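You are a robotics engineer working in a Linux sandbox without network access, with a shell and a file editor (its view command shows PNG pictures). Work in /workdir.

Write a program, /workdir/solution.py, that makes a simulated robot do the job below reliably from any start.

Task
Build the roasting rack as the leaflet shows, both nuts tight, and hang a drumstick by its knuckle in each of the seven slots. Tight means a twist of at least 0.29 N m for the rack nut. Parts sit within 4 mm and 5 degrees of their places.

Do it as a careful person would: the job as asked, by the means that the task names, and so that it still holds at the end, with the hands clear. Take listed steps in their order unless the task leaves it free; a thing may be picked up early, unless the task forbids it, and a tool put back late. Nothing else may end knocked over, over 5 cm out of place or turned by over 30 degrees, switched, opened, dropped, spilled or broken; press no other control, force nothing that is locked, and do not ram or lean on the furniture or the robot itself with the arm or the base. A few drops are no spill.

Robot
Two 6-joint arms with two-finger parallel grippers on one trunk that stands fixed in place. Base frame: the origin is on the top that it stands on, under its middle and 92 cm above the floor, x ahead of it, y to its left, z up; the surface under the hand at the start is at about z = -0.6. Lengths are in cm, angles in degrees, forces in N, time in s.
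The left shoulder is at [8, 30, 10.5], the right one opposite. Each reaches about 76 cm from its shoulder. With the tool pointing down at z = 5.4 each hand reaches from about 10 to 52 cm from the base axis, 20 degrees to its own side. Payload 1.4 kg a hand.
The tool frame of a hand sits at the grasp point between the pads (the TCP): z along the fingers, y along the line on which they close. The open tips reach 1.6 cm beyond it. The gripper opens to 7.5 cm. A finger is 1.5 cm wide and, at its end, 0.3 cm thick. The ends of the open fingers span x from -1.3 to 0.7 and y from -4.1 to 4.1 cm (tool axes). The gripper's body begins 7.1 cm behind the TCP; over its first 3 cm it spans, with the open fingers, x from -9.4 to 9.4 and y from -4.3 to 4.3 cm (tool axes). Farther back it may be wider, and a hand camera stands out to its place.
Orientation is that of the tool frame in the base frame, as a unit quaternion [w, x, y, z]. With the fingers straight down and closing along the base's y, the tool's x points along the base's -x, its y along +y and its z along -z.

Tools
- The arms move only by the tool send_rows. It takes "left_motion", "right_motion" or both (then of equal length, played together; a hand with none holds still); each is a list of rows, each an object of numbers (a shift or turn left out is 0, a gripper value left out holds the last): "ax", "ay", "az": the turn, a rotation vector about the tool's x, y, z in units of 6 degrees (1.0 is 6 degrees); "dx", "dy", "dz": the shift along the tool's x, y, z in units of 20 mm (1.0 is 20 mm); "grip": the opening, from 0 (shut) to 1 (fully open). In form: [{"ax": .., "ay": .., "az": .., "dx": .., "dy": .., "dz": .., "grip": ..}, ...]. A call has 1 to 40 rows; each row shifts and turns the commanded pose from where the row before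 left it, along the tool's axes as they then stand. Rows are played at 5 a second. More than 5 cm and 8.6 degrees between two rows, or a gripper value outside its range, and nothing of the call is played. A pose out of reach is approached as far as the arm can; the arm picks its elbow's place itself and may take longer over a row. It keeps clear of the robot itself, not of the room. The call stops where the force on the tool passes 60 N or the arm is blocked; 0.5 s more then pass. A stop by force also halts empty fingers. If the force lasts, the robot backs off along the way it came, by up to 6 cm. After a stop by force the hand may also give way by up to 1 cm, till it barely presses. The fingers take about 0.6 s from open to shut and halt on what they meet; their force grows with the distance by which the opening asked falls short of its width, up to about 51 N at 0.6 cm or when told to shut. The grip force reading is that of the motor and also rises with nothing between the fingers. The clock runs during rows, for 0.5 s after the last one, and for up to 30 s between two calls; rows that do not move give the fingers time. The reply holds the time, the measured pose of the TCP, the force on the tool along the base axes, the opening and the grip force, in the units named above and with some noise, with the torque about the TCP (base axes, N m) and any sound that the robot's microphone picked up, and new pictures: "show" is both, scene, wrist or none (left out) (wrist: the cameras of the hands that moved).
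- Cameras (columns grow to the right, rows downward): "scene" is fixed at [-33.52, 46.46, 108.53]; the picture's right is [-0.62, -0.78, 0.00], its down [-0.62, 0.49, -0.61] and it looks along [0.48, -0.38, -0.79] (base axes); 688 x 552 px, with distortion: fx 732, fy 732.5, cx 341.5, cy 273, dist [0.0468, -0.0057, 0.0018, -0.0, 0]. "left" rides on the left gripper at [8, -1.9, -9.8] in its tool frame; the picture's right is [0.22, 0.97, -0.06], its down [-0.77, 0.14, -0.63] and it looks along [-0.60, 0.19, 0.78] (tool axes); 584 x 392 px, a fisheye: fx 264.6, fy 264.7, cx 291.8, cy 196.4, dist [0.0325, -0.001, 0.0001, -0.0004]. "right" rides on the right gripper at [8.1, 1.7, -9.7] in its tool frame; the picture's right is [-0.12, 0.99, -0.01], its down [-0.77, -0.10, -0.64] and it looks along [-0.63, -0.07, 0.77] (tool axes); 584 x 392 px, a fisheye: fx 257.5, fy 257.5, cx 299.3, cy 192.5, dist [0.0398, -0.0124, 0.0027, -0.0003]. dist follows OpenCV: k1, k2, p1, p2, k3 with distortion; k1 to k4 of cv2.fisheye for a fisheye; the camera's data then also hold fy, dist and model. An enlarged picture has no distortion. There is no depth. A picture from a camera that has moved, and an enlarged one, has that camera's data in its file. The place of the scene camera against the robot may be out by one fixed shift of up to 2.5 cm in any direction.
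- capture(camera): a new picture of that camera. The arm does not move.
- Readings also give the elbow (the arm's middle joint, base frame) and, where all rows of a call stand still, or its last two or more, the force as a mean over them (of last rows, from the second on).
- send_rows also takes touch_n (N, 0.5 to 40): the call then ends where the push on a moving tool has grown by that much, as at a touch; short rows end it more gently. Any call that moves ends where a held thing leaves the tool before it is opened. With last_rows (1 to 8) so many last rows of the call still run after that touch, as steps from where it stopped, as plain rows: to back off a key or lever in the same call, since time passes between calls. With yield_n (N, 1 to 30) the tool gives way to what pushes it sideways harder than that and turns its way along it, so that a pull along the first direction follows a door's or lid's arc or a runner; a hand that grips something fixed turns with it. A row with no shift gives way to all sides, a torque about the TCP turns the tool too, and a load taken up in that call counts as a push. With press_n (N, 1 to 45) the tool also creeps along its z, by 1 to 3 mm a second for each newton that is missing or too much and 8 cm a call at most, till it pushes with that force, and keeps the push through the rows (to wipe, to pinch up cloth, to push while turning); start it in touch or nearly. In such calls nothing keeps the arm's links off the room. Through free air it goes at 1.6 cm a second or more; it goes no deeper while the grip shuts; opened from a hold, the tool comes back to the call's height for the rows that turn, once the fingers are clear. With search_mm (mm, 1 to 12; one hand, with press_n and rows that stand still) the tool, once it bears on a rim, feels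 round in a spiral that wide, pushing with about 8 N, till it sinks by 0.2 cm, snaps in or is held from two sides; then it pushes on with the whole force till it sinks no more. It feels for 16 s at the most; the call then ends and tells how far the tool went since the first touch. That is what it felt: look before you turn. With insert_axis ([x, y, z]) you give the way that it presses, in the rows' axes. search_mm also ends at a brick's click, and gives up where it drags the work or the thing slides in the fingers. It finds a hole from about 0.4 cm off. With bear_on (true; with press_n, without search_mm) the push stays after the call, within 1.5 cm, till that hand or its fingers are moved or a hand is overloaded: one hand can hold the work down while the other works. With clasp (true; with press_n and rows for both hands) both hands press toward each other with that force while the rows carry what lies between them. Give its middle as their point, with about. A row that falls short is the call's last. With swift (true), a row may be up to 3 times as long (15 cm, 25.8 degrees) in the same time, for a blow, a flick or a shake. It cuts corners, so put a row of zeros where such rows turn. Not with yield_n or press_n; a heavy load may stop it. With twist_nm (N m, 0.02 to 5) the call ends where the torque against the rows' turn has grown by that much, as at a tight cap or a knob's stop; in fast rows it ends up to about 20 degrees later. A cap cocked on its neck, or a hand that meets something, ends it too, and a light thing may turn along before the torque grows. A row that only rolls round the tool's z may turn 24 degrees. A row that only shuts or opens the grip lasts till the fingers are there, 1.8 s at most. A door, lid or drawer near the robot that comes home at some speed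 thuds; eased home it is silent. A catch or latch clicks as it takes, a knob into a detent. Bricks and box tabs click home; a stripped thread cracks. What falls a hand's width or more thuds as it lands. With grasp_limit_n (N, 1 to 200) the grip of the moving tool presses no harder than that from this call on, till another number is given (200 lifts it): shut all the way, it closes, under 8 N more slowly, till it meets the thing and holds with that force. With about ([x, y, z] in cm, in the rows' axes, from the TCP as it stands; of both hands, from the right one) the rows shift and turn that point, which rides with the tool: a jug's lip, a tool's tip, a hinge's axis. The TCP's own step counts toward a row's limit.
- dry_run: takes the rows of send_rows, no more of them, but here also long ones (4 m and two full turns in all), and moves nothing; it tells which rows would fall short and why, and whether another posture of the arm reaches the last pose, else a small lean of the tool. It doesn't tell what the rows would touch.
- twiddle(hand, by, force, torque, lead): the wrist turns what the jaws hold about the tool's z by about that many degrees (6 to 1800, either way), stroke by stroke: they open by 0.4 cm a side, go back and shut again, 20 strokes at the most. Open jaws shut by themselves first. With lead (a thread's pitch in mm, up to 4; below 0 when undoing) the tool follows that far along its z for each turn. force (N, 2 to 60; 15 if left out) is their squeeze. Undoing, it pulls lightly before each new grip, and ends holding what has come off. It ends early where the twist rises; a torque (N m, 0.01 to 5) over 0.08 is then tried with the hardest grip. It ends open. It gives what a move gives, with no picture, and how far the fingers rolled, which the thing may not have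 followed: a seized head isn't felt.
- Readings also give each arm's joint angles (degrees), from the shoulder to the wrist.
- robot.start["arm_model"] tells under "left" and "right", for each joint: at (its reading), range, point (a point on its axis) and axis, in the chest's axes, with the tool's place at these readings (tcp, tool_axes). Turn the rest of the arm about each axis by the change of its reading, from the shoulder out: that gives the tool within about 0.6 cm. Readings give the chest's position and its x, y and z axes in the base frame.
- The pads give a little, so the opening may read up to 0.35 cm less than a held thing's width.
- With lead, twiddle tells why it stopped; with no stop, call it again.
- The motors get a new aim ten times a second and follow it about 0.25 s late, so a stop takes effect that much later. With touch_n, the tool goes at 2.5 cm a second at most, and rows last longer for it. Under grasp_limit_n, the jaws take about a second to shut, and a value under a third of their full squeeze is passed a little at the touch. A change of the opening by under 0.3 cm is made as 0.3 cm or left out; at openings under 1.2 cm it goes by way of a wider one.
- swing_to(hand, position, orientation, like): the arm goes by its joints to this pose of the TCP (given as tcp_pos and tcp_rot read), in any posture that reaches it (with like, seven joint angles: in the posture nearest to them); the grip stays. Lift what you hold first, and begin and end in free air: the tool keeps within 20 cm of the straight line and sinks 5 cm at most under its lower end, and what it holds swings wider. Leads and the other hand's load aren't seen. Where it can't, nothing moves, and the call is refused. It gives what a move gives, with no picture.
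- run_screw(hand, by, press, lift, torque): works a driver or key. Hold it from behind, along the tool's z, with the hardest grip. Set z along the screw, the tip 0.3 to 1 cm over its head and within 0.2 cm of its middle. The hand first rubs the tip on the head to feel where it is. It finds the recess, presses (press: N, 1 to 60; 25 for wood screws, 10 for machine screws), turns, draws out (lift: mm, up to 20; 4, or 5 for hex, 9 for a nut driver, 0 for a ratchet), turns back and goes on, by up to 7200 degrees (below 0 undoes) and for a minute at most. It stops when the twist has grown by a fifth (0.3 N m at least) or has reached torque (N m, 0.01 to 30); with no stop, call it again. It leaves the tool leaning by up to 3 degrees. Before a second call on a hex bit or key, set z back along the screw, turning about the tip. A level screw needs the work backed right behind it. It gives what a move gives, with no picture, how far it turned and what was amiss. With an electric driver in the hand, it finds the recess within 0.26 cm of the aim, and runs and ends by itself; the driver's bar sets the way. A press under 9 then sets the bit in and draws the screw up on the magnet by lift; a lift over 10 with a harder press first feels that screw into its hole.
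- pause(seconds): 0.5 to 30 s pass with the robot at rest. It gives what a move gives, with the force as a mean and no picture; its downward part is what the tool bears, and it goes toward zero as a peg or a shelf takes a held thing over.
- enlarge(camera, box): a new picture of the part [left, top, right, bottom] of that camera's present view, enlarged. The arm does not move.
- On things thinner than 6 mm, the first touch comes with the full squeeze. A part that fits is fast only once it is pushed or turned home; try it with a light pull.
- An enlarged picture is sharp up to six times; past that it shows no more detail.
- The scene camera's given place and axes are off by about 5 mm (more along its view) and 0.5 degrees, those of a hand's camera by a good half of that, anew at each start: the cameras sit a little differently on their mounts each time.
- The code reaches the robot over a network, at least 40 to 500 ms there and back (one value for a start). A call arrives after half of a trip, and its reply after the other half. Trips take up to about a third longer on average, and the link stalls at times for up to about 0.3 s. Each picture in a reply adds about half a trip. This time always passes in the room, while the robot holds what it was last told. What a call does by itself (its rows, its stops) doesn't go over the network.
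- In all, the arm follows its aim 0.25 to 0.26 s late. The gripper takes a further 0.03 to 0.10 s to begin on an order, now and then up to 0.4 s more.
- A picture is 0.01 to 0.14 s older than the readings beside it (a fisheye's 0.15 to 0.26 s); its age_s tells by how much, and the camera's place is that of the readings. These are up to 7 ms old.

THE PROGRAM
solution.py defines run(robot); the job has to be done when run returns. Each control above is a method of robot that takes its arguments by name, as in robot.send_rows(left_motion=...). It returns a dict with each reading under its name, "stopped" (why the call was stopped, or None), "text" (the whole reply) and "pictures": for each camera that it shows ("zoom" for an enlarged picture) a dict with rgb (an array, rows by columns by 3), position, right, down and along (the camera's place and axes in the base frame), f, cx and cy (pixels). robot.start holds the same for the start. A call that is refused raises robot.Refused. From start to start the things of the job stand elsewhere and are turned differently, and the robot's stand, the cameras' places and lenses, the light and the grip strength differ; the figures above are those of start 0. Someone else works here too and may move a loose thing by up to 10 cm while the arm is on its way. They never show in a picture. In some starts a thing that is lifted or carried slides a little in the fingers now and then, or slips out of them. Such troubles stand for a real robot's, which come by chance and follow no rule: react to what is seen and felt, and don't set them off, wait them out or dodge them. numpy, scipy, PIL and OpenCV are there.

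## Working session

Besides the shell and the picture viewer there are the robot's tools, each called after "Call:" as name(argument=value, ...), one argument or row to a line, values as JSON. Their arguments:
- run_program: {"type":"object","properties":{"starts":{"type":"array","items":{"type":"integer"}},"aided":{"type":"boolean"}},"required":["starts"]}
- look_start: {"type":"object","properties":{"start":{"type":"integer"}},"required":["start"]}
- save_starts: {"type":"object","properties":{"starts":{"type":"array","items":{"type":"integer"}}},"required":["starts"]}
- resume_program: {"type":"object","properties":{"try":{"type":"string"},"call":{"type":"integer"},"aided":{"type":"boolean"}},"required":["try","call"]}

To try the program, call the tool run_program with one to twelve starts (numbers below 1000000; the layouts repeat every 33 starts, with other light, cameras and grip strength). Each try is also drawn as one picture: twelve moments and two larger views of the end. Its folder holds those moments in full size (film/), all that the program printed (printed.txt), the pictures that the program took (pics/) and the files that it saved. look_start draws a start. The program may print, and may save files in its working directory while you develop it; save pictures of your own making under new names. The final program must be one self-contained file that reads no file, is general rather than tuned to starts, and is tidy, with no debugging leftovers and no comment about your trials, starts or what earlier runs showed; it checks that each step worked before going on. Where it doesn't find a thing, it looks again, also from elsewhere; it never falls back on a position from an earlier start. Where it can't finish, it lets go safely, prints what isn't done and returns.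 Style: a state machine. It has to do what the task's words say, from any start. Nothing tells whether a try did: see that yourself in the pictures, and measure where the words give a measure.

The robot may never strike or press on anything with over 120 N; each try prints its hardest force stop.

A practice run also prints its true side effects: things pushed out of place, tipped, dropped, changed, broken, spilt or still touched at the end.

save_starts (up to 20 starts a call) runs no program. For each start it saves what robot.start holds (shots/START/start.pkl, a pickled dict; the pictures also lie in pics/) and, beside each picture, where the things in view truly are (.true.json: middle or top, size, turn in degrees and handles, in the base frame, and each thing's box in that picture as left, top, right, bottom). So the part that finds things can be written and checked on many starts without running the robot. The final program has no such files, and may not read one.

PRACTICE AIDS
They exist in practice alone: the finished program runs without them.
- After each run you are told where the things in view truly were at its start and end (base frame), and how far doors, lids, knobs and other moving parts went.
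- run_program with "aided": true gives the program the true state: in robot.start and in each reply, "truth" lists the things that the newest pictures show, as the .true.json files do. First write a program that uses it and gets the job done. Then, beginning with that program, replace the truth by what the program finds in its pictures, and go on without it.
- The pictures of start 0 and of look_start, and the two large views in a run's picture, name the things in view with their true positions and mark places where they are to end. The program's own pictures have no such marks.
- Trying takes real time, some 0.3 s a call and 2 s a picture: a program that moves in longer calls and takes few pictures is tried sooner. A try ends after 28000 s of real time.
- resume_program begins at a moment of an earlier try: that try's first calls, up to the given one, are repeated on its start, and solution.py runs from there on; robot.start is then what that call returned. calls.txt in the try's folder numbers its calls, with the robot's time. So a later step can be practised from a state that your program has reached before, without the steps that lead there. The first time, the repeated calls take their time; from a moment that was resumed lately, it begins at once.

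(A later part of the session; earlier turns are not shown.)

```bash
cd /workdir; cat > v.py <<'E'
import pickle,numpy as np,json
for i in range(35):
    s=pickle.load(open(f'shots/{i}/start.pkl','rb'))
    T={}
    for c in ('scene','left','right'):
        for t in json.load(open(f'shots/{i}/pics/000_{c}.true.json'))['things']:
            T[(t['name'],tuple(t['centre']))]=t
    g=lambda n:[t for t in T.values() if t['name']==n]
    f=lambda t:f"({t['centre'][0]:.0f},{t['centre'][1]:.0f} y{t['yaw']:.0f})"
    m=s['arm_model']
    print(i,m['left']['point'][0],m['right']['point'][0],s['chest position'],np.round(s['left_tcp_pos']),np.round(s['right_tcp_pos']),'L',*[f(t) for t in g('long chicken board')],'S',*[f(t) for t in g('short chicken board')],s['pictures']['scene']['rgb'].shape[:2],s['pictures']['left']['rgb'].shape[:2],s['pictures']['left']['model'],s['pictures']['right']['model'], set(t['name'] for t in T.values())-{'drip tray','rack post','slotted rail','chicken drumstick','rack nut','long chicken board','short chicken board','front left burner knob'})
from PIL import Image
W=Image.new('RGB',(688*3,552*2))
for k,i in enumerate([32,16,10,24,15,21]): W.paste(Image.open(f'shots/{i}/pics/000_scene.png'),(688*(k%3),552*(k//3)))
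W.save('/tmp/b.png')
E
python3 v.py | tr -d "'[]"
```

```text
0 6.0, 30.0, -4.09 6.0, -30.0, -4.09 0.0, 0.01, 10.5 40. 29. 13.  40. -30.  12. L (32,-23 y-93) S (26,28 y-86) (552, 688) (392, 584) fisheye fisheye set()
1 6.0, 30.0, -4.09 6.0, -30.0, -4.09 0.01, 0.01, 10.49 30. 24. 13.  40. -30.  12. L (32,-36 y-86) S (552, 688) (392, 584) fisheye fisheye {kettle, kettle switch}
2 6.0, 30.0, -4.09 6.0, -30.0, -4.09 -0.01, -0.01, 10.52 24. 46. 18.  39. -30.  15. L S (552, 688) (392, 584) fisheye fisheye {kettle, kettle switch, kettle lid}
3 6.0, 30.0, -4.09 6.0, -30.0, -4.09 -0.0, -0.0, 10.49 39. 22. 12.  40. -30.  12. L (31,-33 y-92) S (29,19 y-96) (552, 688) (392, 584) fisheye fisheye {kettle switch}
4 6.0, 30.0, -4.09 6.0, -30.0, -4.09 -0.01, 0.0, 10.49 40. 30. 13.  40. -30.  12. L (33,-28 y-90) S (34,21 y-97) (552, 688) (392, 584) fisheye fisheye {kettle switch}
5 6.0, 30.0, -4.09 6.0, -30.0, -4.09 0.01, -0.01, 10.51 40. 30. 13.  40. -30.  12. L (32,-24 y-83) S (28,27 y-84) (552, 688) (392, 584) fisheye fisheye {kettle switch}
6 6.0, 30.0, -4.09 6.0, -30.0, -4.09 0.01, -0.01, 10.48 39. 22. 14.  40. -30.  12. L (37,-36 y-67) S (29,16 y-77) (552, 688) (392, 584) fisheye fisheye {kettle switch}
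7 6.0, 30.0, -4.09 6.0, -30.0, -4.09 0.01, 0.0, 10.5 30. 53. 11.  40. -30.  12. L (30,-38 y-90) S (552, 688) (392, 584) fisheye fisheye {kettle, kettle lid}
8 6.0, 30.0, -4.09 6.0, -30.0, -4.09 -0.01, -0.0, 10.49 30. 30. 13.  40. -30.  12. L (28,-35 y-104) S (552, 688) (392, 584) fisheye fisheye {kettle, kettle switch}
9 6.0, 30.0, -4.09 6.0, -30.0, -4.09 0.0, 0.02, 10.49 39. 30. 13.  39. -30.  13. L S (552, 688) (392, 584) fisheye fisheye {kettle, kettle base, kettle lid}
10 6.0, 30.0, -4.09 6.0, -30.0, -4.09 0.01, -0.01, 10.51 39. 22. 13.  40. -30.  12. L (36,-30 y-92) S (34,22 y-92) (552, 688) (392, 584) fisheye fisheye {kettle switch}
11 6.0, 30.0, -4.09 6.0, -30.0, -4.09 0.01, 0.01, 10.49 30. 30. 13.  40. -30.  13. L S (552, 688) (392, 584) fisheye fisheye {kettle, kettle switch, kettle lid}
12 6.0, 30.0, -4.09 6.0, -30.0, -4.09 -0.02, 0.02, 10.51 39. 22. 12.  40. -30.  12. L (31,-28 y-108) S (28,24 y-95) (552, 688) (392, 584) fisheye fisheye {kettle switch}
13 6.0, 30.0, -4.09 6.0, -30.0, -4.09 0.02, -0.01, 10.48 39. 22. 13.  40. -30.  12. L (32,-31 y-98) S (28,24 y-91) (552, 688) (392, 584) fisheye fisheye {kettle switch}
14 6.0, 30.0, -4.09 6.0, -30.0, -4.09 -0.01, -0.0, 10.5 40. 30. 12.  40. -30.  12. L (40,-34 y-87) S (552, 688) (392, 584) fisheye fisheye {kettle, kettle lid}
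15 6.0, 30.0, -4.09 6.0, -30.0, -4.09 -0.01, 0.01, 10.49 29. 37. 12.  39. -30.  13. L S (552, 688) (392, 584) fisheye fisheye {kettle, kettle switch, rack parts board}
16 6.0, 30.0, -4.09 6.0, -30.0, -4.09 -0.01, -0.01, 10.52 24. 46. 12.  40. -30.  13. L (31,-46 y-87) S (552, 688) (392, 584) fisheye fisheye {kettle switch, rack parts board}
17 6.0, 30.0, -4.09 6.0, -30.0, -4.09 -0.0, -0.01, 10.47 40. 30. 14.  40. -30.  11. L (34,-41 y-87) S (552, 688) (392, 584) fisheye fisheye {kettle, kettle lid}
18 6.0, 30.0, -4.09 6.0, -30.0, -4.09 0.0, -0.01, 10.51 39. 22. 12.  39. -30.  13. L (29,-32 y-85) S (26,19 y-92) (552, 688) (392, 584) fisheye fisheye {kettle switch}
19 6.0, 30.0, -4.09 6.0, -30.0, -4.09 0.0, 0.01, 10.49 39. 22. 12.  40. -30.  12. L (40,-34 y-84) S (26,16 y-83) (552, 688) (392, 584) fisheye fisheye {kettle switch}
20 6.0, 30.0, -4.09 6.0, -30.0, -4.09 -0.01, 0.01, 10.49 39. 22. 12.  40. -30.  12. L (35,-32 y-84) S (26,17 y-88) (552, 688) (392, 584) fisheye fisheye {kettle switch}
21 6.0, 30.0, -4.09 6.0, -30.0, -4.09 -0.02, -0.0, 10.51 39. 22. 13.  40. -30.  12. L (43,-30 y-76) S (27,19 y-80) (552, 688) (392, 584) fisheye fisheye {kettle switch}
22 6.0, 30.0, -4.09 6.0, -30.0, -4.09 0.0, -0.02, 10.5 30. 24. 13.  17. -54.  12. L S (552, 688) (392, 584) fisheye fisheye {kettle, kettle switch}
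23 6.0, 30.0, -4.09 6.0, -30.0, -4.09 0.01, -0.02, 10.5 40. 30. 11.  40. -30.  12. L (33,-27 y-82) S (26,25 y-80) (552, 688) (392, 584) fisheye fisheye {kettle}
24 6.0, 30.0, -4.09 6.0, -30.0, -4.09 0.0, -0.01, 10.5 24. 46. 13.  40. -30.  12. L (42,-43 y-81) S (552, 688) (392, 584) fisheye fisheye {kettle lid, rack parts board}
25 6.0, 30.0, -4.09 6.0, -30.0, -4.09 0.0, 0.0, 10.5 39. 22. 14.  40. -30.  12. L (28,-30 y-96) S (27,19 y-97) (552, 688) (392, 584) fisheye fisheye {kettle switch}
26 6.0, 30.0, -4.09 6.0, -30.0, -4.09 0.0, 0.01, 10.51 24. 46. 13.  39. -30.  13. L (38,-45 y-89) S (552, 688) (392, 584) fisheye fisheye {kettle lid, rack parts board}
27 6.0, 30.0, -4.09 6.0, -30.0, -4.09 0.0, 0.01, 10.49 40. 30. 12.  40. -30.  12. L (30,-32 y-93) S (552, 688) (392, 584) fisheye fisheye {kettle, kettle switch}
28 6.0, 30.0, -4.09 6.0, -30.0, -4.09 0.01, 0.0, 10.5 40. 29. 12.  40. -30.  12. L (32,-27 y-85) S (29,25 y-90) (552, 688) (392, 584) fisheye fisheye {kettle switch}
29 6.0, 30.0, -4.09 6.0, -30.0, -4.09 0.0, -0.0, 10.51 38. 22. 15.  40. -30.  12. L (40,-28 y-84) S (25,19 y-77) (552, 688) (392, 584) fisheye fisheye {kettle switch}
30 6.0, 30.0, -4.09 6.0, -30.0, -4.09 0.01, -0.01, 10.51 39. 22. 13.  40. -30.  12. L (31,-28 y-79) S (31,24 y-93) (552, 688) (392, 584) fisheye fisheye {kettle switch}
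31 6.0, 30.0, -4.09 6.0, -30.0, -4.09 -0.02, -0.0, 10.5 30. 24. 14.  19. -52.  13. L S (552, 688) (392, 584) fisheye fisheye {kettle, kettle switch, kettle lid}
32 6.0, 30.0, -4.09 6.0, -30.0, -4.09 -0.0, -0.01, 10.51 40. 30. 12.  39. -30.  13. L S (552, 688) (392, 584) fisheye fisheye {kettle, kettle lid, rack parts board}
33 6.0, 30.0, -4.09 6.0, -30.0, -4.09 -0.0, 0.0, 10.5 40. 29. 13.  40. -30.  12. L (32,-23 y-93) S (26,28 y-86) (552, 688) (392, 584) fisheye fisheye {kettle switch}
34 6.0, 30.0, -4.09 6.0, -30.0, -4.09 0.01, 0.0, 10.5 30. 24. 13.  40. -30.  12. L (32,-36 y-86) S (552, 688) (392, 584) fisheye fisheye {kettle, kettle switch}
```

View /tmp/b.png

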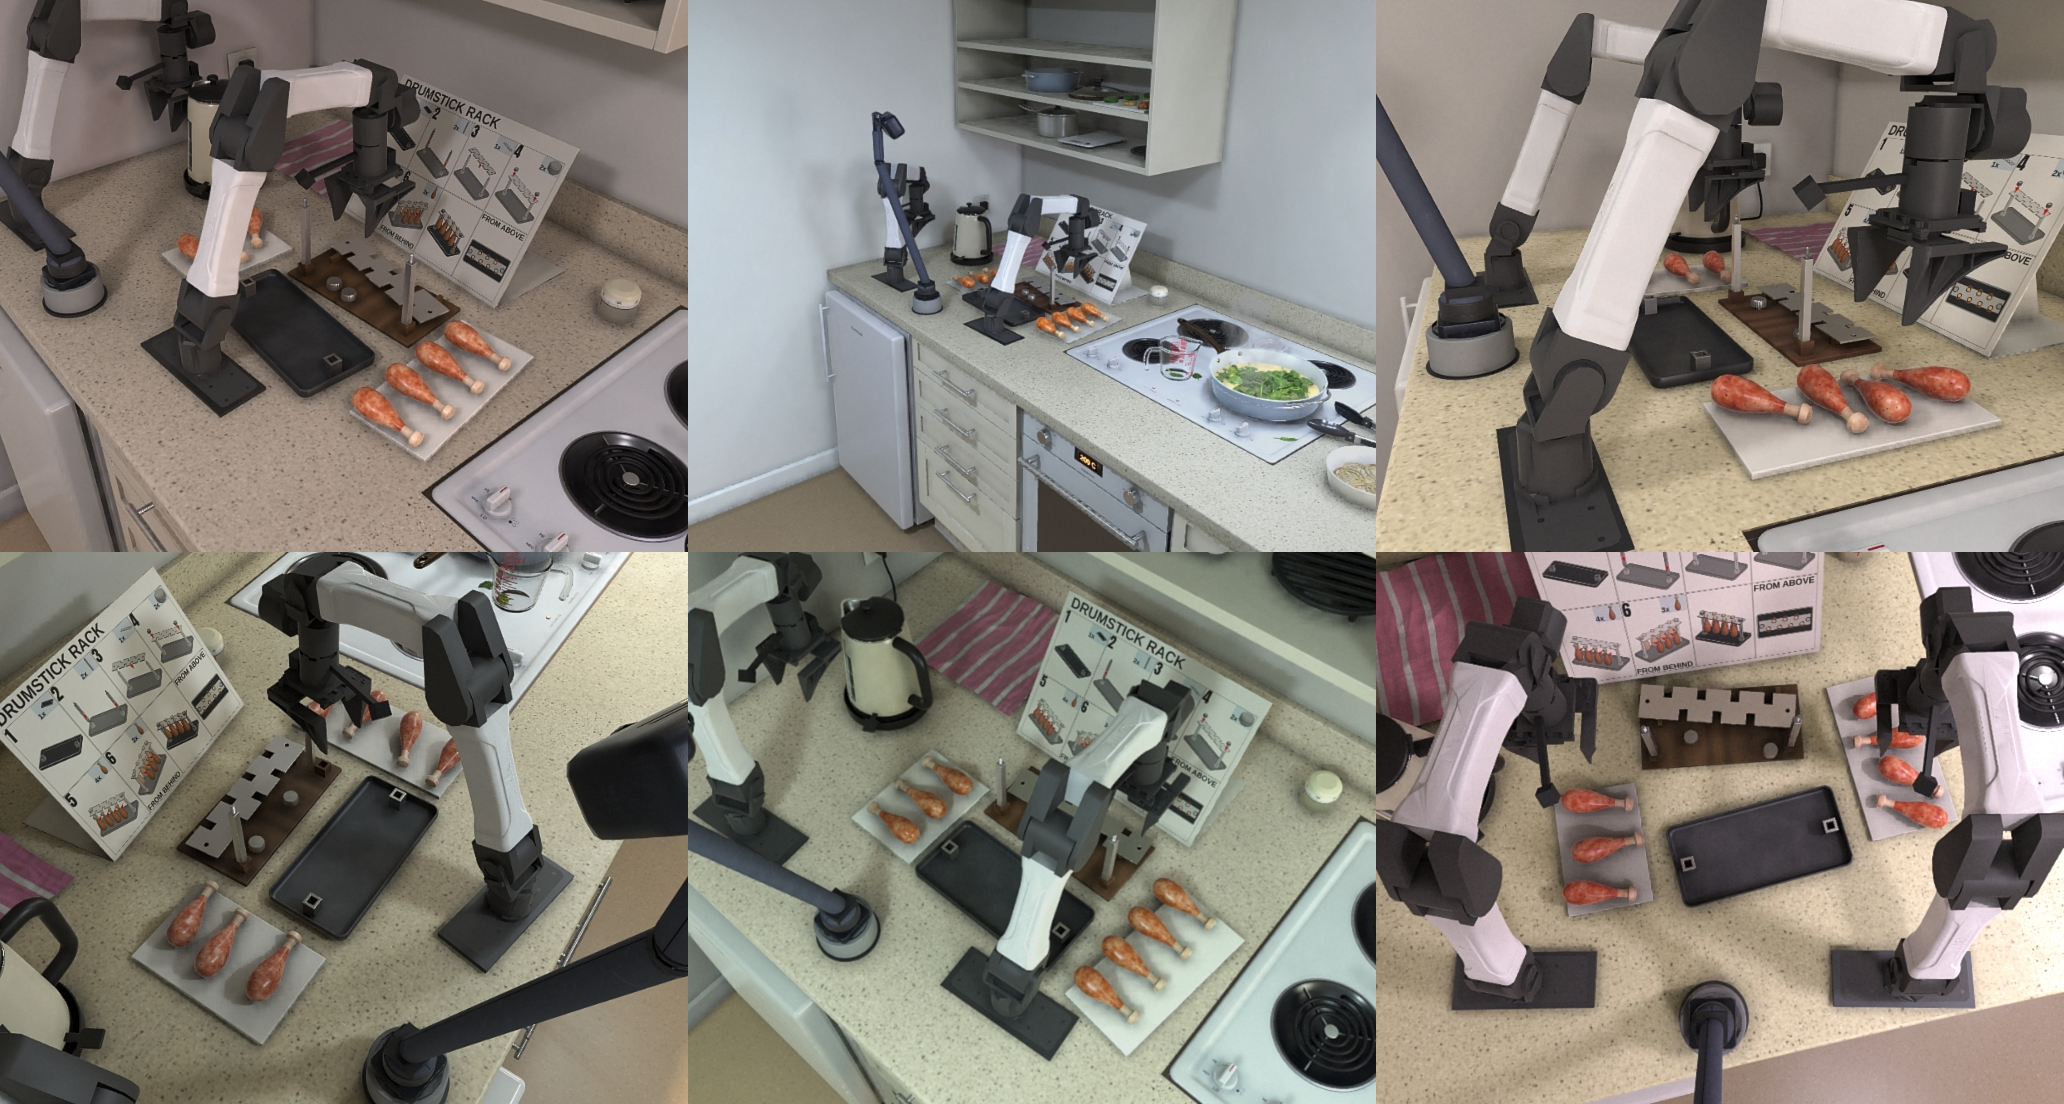

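```bash
cd /workdir; cat > solution.py <<'E'
import numpy as np, pickle
def run(robot):
    s=robot.start
    print([k for k in dir(robot) if not k.startswith('_')])
    T=s['truth']
    print(type(T)); print(T)
    things=T if isinstance(T,list) else T['scene']
    if isinstance(things,dict): things=things['things']
    out=[]
    if s['pictures']['scene']['f']>750:
        r=robot.enlarge(camera='scene',box=[0,0,310,300])
        r=robot.enlarge(camera='scene',box=[140,90,300,220])
        r=robot.enlarge(camera='scene',box=[80,160,220,280])
        r=robot.enlarge(camera='scene',box=[150,180,360,350])
        r=robot.enlarge(camera='scene',box=[220,220,330,340])
        r=robot.enlarge(camera='scene',box=[230,330,345,422])
    else:
        r=robot.enlarge(camera='scene',box=[330,210,520,380])
        r=robot.enlarge(camera='scene',box=[370,240,485,332])
        r=robot.enlarge(camera='scene',box=[390,290,505,382])
        r=robot.enlarge(camera='scene',box=[300,340,450,440])
    print({k:v for k,v in r.items() if k not in('pictures','truth','text')})
    print({k:(v if k!='rgb' else v.shape) for k,v in r['pictures']['zoom'].items()})
E
```

```text
(no output)
```

Call:
run_program(
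  starts=[1,10],
  aided=true,
)

```text
start 1: the program ran to its end; ended at 1 s after 6 calls; force stops 0; side effects: none; picture: runs/003_start1/film.png
truly, at the start (base frame, cm): drip tray middle [22.8, -11.0, 0.7], turned -89.0 degrees; rack post middle [34.3, -5.2, 7.0], turned 111.0 degrees; rack post middle [37.2, -21.6, 7.0], turned 96.0 degrees; slotted rail middle [43.5, -11.1, 1.3], turned -89.0 degrees; chicken drumstick middle [19.9, 10.4, 1.6], turned -159.0 degrees; chicken drumstick middle [27.0, 11.2, 1.6], turned 168.0 degrees; chicken drumstick middle [35.1, 10.1, 1.6], turned -2.0 degrees; chicken drumstick middle [21.3, -37.0, 1.6], turned 4.0 degrees; chicken drumstick middle [28.2, -36.6, 1.6], turned 4.0 degrees; chicken drumstick middle [35.1, -36.1, 1.6], turned 4.0 degrees; chicken drumstick middle [42.0, -35.7, 1.6], turned 4.0 degrees; rack nut middle [34.5, -8.9, 0.8], turned 44.0 degrees; rack nut middle [33.4, -19.9, 0.1], turned -100.0 degrees; kettle switch middle [31.3, 31.4, 3.1], turned to 0.0 degrees (shut 0.0, open 14.0); kettle middle [40.9, 34.2, 10.6], turned -88.0 degrees; long chicken board middle [31.6, -36.4, -0.4], turned -86.0 degrees
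truly, at the end (base frame, cm): drip tray middle [22.8, -11.0, 0.7], turned -89.0 degrees; rack post middle [34.3, -5.2, 7.0], turned 111.0 degrees; rack post middle [37.2, -21.6, 7.0], turned 96.0 degrees; slotted rail middle [43.5, -11.1, 1.3], turned -89.0 degrees; chicken drumstick middle [19.9, 10.4, 1.6], turned -159.0 degrees; chicken drumstick middle [27.0, 11.2, 1.6], turned 168.0 degrees; chicken drumstick middle [35.1, 10.1, 1.6], turned -2.0 degrees; chicken drumstick middle [21.3, -37.0, 1.6], turned 4.0 degrees; chicken drumstick middle [28.2, -36.6, 1.6], turned 4.0 degrees; chicken drumstick middle [35.1, -36.1, 1.6], turned 4.0 degrees; chicken drumstick middle [42.0, -35.7, 1.6], turned 4.0 degrees; rack nut middle [34.5, -8.9, 0.8], turned 44.0 degrees; rack nut middle [33.4, -19.9, 0.1], turned -100.0 degrees; kettle switch middle [31.3, 31.4, 3.1], turned to 0.0 degrees (shut 0.0, open 14.0); kettle middle [40.9, 34.2, 10.6], turned -88.0 degrees; long chicken board middle [31.6, -36.4, -0.4], turned -86.0 degrees
truly, parts that move: kettle switch turns from 0 (shut) to 14 (open) degrees: 0 at the start, 0 to 0 on the way, 0 at the end
: -89.0, 'tilt': 0, 'foot_top_z': [-0.7, 2.1]}, {'name': 'rack post', 'centre': [34.3, -5.2, 7.0], 'size': [1.1, 1.1, 14.1], 'yaw': 111.0, 'tilt': 0, 'foot_top_z': [0.0, 14.1]}, {'name': 'rack post', 'centre': [37.2, -21.6, 7.0], 'size': [1.1, 1.1, 14.1], 'yaw': 96.0, 'tilt': 0, 'foot_top_z': [0.0, 14.1]}, {'name': 'slotted rail', 'centre': [43.5, -11.1, 1.3], 'size': [25.2, 5.6, 0.3], 'yaw': -89.0, 'tilt': 0, 'foot_top_z': [1.1, 1.4]}, {'name': 'chicken drumstick', 'centre': [19.9, 10.4, 1.6], 'size': [3.8, 3.6, 10.9], 'yaw': -159.0, 'tilt': 95, 'foot_top_z': [-0.7, 3.9]}, {'name': 'chicken drumstick', 'centre':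 [27.0, 11.2, 1.6], 'size': [3.8, 3.6, 10.9], 'yaw': 168.0, 'tilt': 95, 'foot_top_z': [-0.7, 3.9]}, {'name': 'chicken drumstick', 'centre': [35.1, 10.1, 1.6], 'size': [3.8, 3.6, 10.9], 'yaw': -2.0, 'tilt': 95, 'foot_top_z': [-0.7, 3.9]}, {'name': 'chicken drumstick', 'centre': [21.3, -37.0, 1.6], 'size': [3.8, 3.6, 10.9], 'yaw': 4.0, 'tilt': 95, 'foot_top_z': [-0.7, 3.8]}, {'name': 'chicken drumstick', 'centre': [28.2, -36.6, 1.6], 'size': [3.8, 3.6, 10.9], 'yaw': 4.0, 'tilt': 95, 'foot_top_z': [-0.7, 3.8]}, {'name': 'chicken drumstick', 'centre': [35.1, -36.1, 1.6], 'size': [3.8, 3.6, 10.9], 'yaw': 4.0, 'tilt': 95, 'foot_top_z': [-0.7, 3.8]}, {'name': 'chicken drumstick', 'centre': [42.0, -35.7, 1.6], 'size': [3.8, 3.6, 10.9], 'yaw': 4.0, 'tilt': 95, 'foot_top_z': [-0.7, 3.8]}, {'name': 'rack nut', 'centre': [34.5, -8.9, 0.8], 'size': [2.4, 2.4, 1.6], 'yaw': 44.0, 'tilt': 0, 'foot_top_z': [0.0, 1.6]}, {'name': 'rack nut', 'centre': [33.4, -19.9, 0.1], 'size': [2.4, 2.4, 1.6], 'yaw': -100.0, 'tilt': 0, 'foot_top_z': [-0.7, 0.8]}, {'name': 'kettle switch', 'centre': [31.3, 31.4, 3.1], 'handles': [[30.9, 31.1, 3.5]], 'moves': 'turns', 'axis': [0.53, -0.85, 0.0], 'pivot': [34.7, 33.5, 3.1], 'now': 0.0, 'shut_open': [0.0, 14.0]}, {'name': 'kettle', 'centre': [40.9, 34.2, 10.6], 'size': [21.9, 15.6, 19.6], 'yaw': -88.0, 'tilt': 0, 'foot_top_z': [0.8, 20.4], 'handles': [[41.3, 24.8, 12.2]]}, {'name': 'long chicken board', 'centre': [31.6, -36.4, -0.4], 'size': [15.4, 27.8, 0.7], 'yaw': -86.0, 'tilt': 0, 'foot_top_z': [-0.7, 0.0]}]
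{'stopped': None, '5.95 times; it has an f, cx and cy of its own': ''}
{'position': array([-21.  ,  33.85,  67.5 ]), 'right': array([-0.7074, -0.7068,  0.    ]), 'down': array([-0.4712,  0.4716, -0.7453]), 'along': array([ 0.5268, -0.5272, -0.6667]), 'f': 4485.4, 'cx': 675.8, 'cy': -369.3, 'age_s': 0.068, 'rgb': (548, 688, 3)}

start 10: the program ran to its end; ended at 1 s after 4 calls; force stops 0; side effects: none; picture: runs/003_start10/film.png
truly, at the start (base frame, cm): drip tray middle [25.1, -3.5, 1.3], turned -90.0 degrees; rack post middle [38.7, 6.2, 7.6], turned 91.0 degrees; rack post middle [38.9, -15.1, 7.6], turned 91.0 degrees; slotted rail middle [46.0, -4.2, 1.9], turned 91.0 degrees; chicken drumstick middle [27.0, 20.5, 2.2], turned -21.0 degrees; chicken drumstick middle [34.9, 21.5, 2.2], turned 7.0 degrees; chicken drumstick middle [41.3, 20.3, 2.2], turned -4.0 degrees; chicken drumstick middle [27.0, -27.2, 2.2], turned 45.0 degrees; chicken drumstick middle [34.2, -29.3, 2.2], turned 2.0 degrees; chicken drumstick middle [38.9, -30.0, 2.2], turned 178.0 degrees; chicken drumstick middle [45.5, -29.2, 2.2], turned -146.0 degrees; rack nut middle [40.7, 2.1, 1.4], turned 140.0 degrees; rack nut middle [40.5, -11.8, 1.4], turned 63.0 degrees; long chicken board middle [36.0, -30.0, 0.2], turned -92.0 degrees; short chicken board middle [33.8, 21.7, 0.3], turned -92.0 degrees; kettle switch middle [38.4, 40.5, 3.7], turned to 0.0 degrees (shut 0.0, open 14.0)
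truly, at the end (base frame, cm): drip tray middle [25.1, -3.5, 1.3], turned -90.0 degrees; rack post middle [38.7, 6.2, 7.6], turned 91.0 degrees; rack post middle [38.9, -15.1, 7.6], turned 91.0 degrees; slotted rail middle [46.0, -4.2, 1.9], turned 91.0 degrees; chicken drumstick middle [27.0, 20.5, 2.2], turned -21.0 degrees; chicken drumstick middle [34.9, 21.5, 2.2], turned 7.0 degrees; chicken drumstick middle [41.3, 20.3, 2.2], turned -4.0 degrees; chicken drumstick middle [27.0, -27.2, 2.2], turned 45.0 degrees; chicken drumstick middle [34.2, -29.3, 2.2], turned 2.0 degrees; chicken drumstick middle [38.9, -30.0, 2.2], turned 178.0 degrees; chicken drumstick middle [45.5, -29.2, 2.2], turned -146.0 degrees; rack nut middle [40.7, 2.1, 1.4], turned 140.0 degrees; rack nut middle [40.5, -11.8, 1.4], turned 63.0 degrees; long chicken board middle [36.0, -30.0, 0.2], turned -92.0 degrees; short chicken board middle [33.8, 21.7, 0.3], turned -92.0 degrees; kettle switch middle [38.4, 40.5, 3.7], turned to 0.0 degrees (shut 0.0, open 14.0)
truly, parts that move: kettle switch turns from 0 (shut) to 14 (open) degrees: 0 at the start, 0 to 0 on the way, 0 at the end
': [26.9, 13.0, 2.8], 'yaw': -90.0, 'tilt': 0, 'foot_top_z': [-0.1, 2.6]}, {'name': 'rack post', 'centre': [38.7, 6.2, 7.6], 'size': [1.1, 1.1, 13.9], 'yaw': 91.0, 'tilt': 0, 'foot_top_z': [0.6, 14.5]}, {'name': 'rack post', 'centre': [38.9, -15.1, 7.6], 'size': [1.1, 1.1, 13.9], 'yaw': 91.0, 'tilt': 0, 'foot_top_z': [0.6, 14.5]}, {'name': 'slotted rail', 'centre': [46.0, -4.2, 1.9], 'size': [24.8, 5.6, 0.3], 'yaw': 91.0, 'tilt': 0, 'foot_top_z': [1.7, 2.0]}, {'name': 'chicken drumstick', 'centre': [27.0, 20.5, 2.2], 'size': [3.8, 3.6, 10.7], 'yaw': -21.0, 'tilt': 95, 'foot_top_z': [-0.1, 4.4]}, {'name':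 'chicken drumstick', 'centre': [34.9, 21.5, 2.2], 'size': [3.8, 3.6, 10.7], 'yaw': 7.0, 'tilt': 95, 'foot_top_z': [-0.1, 4.4]}, {'name': 'chicken drumstick', 'centre': [41.3, 20.3, 2.2], 'size': [3.8, 3.6, 10.7], 'yaw': -4.0, 'tilt': 95, 'foot_top_z': [-0.1, 4.4]}, {'name': 'chicken drumstick', 'centre': [27.0, -27.2, 2.2], 'size': [3.8, 3.6, 10.7], 'yaw': 45.0, 'tilt': 95, 'foot_top_z': [-0.1, 4.4]}, {'name': 'chicken drumstick', 'centre': [34.2, -29.3, 2.2], 'size': [3.8, 3.6, 10.7], 'yaw': 2.0, 'tilt': 95, 'foot_top_z': [-0.1, 4.4]}, {'name': 'chicken drumstick', 'centre': [38.9, -30.0, 2.2], 'size': [3.8, 3.6, 10.7], 'yaw': 178.0, 'tilt': 95, 'foot_top_z': [-0.1, 4.4]}, {'name': 'chicken drumstick', 'centre': [45.5, -29.2, 2.2], 'size': [3.8, 3.6, 10.7], 'yaw': -146.0, 'tilt': 95, 'foot_top_z': [-0.1, 4.4]}, {'name': 'rack nut', 'centre': [40.7, 2.1, 1.4], 'size': [2.4, 2.4, 1.6], 'yaw': 140.0, 'tilt': 0, 'foot_top_z': [0.6, 2.2]}, {'name': 'rack nut', 'centre': [40.5, -11.8, 1.4], 'size': [2.4, 2.4, 1.6], 'yaw': 63.0, 'tilt': 0, 'foot_top_z': [0.6, 2.2]}, {'name': 'long chicken board', 'centre': [36.0, -30.0, 0.2], 'size': [13.8, 27.7, 0.8], 'yaw': -92.0, 'tilt': 0, 'foot_top_z': [-0.1, 0.6]}, {'name': 'short chicken board', 'centre': [33.8, 21.7, 0.3], 'size': [13.7, 22.1, 0.8], 'yaw': -92.0, 'tilt': 0, 'foot_top_z': [-0.1, 0.6]}, {'name': 'kettle switch', 'centre': [38.4, 40.5, 3.7], 'handles': [[37.9, 40.2, 4.1]], 'moves': 'turns', 'axis': [0.47, -0.88, 0.0], 'pivot': [41.8, 42.3, 3.7], 'now': 0.0, 'shut_open': [0.0, 14.0]}]
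{'stopped': None, '4.59 times; it has an f, cx and cy of its own': ''}
{'position': array([  1.64, -78.74,  34.23]), 'right': array([ 0.9271, -0.3747,  0.    ]), 'down': array([-0.1064, -0.2633, -0.9588]), 'along': array([ 0.3593,  0.889 , -0.284 ]), 'f': 2912.6, 'cx': 226.3, 'cy': -244.6, 'age_s': 0.081, 'rgb': (548, 688, 3)}
```

```bash
cd /workdir; ls -R runs/003_start1; head -c 600 runs/003_start1/printed.txt; cat runs/003_start1/calls.txt; cat > mont.py <<'E'
import sys
from PIL import Image,ImageDraw
def mont(files,out='/tmp/m.png',cols=3,scale=1.0):
    ims=[Image.open(f).convert('RGB') if isinstance(f,str) else Image.fromarray(f) for f in files]
    ims=[i.resize((int(i.width*scale),int(i.height*scale)),Image.LANCZOS) for i in ims]
    w=max(i.width for i in ims);h=max(i.height for i in ims)
    W=Image.new('RGB',(w*min(cols,len(ims)),h*((len(ims)+cols-1)//cols)))
    for k,i in enumerate(ims):
        W.paste(i,(w*(k%cols),h*(k//cols)))
        if isinstance(files[k],str): ImageDraw.Draw(W).text((w*(k%cols)+3,h*(k//cols)+3),files[k].replace('runs/','').replace('/pics',''),fill=(255,255,0))
    W.save(out)
if __name__=='__main__':
    mont(sys.argv[3:],cols=int(sys.argv[1]),scale=float(sys.argv[2]))
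E
python3 mont.py 3 1 runs/003_start1/pics/*zoom*.png; cp /tmp/m.png /tmp/a.png;  python3 mont.py 2 1 runs/003_start10/pics/*zoom*.png
```

```text
runs/003_start1:
calls.txt
film
film.png
pics
printed.txt
solution.py

runs/003_start1/film:
00_0s.png
01_0s.png
02_0s.png
03_0s.png
04_0s.png
05_0s.png
06_1s.png
07_1s.png
08_1s.png
09_1s.png
10_1s.png
11_1s.png

runs/003_start1/pics:
000_left.json
000_left.png
000_right.json
000_right.png
000_scene.json
000_scene.png
001_zoom.json
001_zoom.png
002_zoom.json
002_zoom.png
003_zoom.json
003_zoom.png
004_zoom.json
004_zoom.png
005_zoom.json
005_zoom.png
006_zoom.json
006_zoom.png
['Refused', 'start']
<class 'list'>
[{'name': 'drip tray', 'centre': [22.8, -11.0, 0.7], 'size': [27.2, 13.1, 2.8], 'yaw': -89.0, 'tilt': 0, 'foot_top_z': [-0.7, 2.1]}, {'name': 'rack post', 'centre': [34.3, -5.2, 7.0], 'size': [1.1, 1.1, 14.1], 'yaw': 111.0, 'tilt': 0, 'foot_top_z': [0.0, 14.1]}, {'name': 'rack post', 'centre': [37.2, -21.6, 7.0], 'size': [1.1, 1.1, 14.1], 'yaw': 96.0, 'tilt': 0, 'foot_top_z': [0.0, 14.1]}, {'name': 'slotted rail', 'centre': [43.5, -11.1, 1.3], 'size': [25.2, 5.6, 0.3], 'yaw': -89.0, 'tilt': 0, 'foot_top_z': [1.1, 1.4]}, {'name': 'chicken drumstick', 'centre'1 0.1 s enlarge
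2 0.2 s enlarge
3 0.3 s enlarge
4 0.4 s enlarge
5 0.5 s enlarge
6 0.6 s enlarge
```

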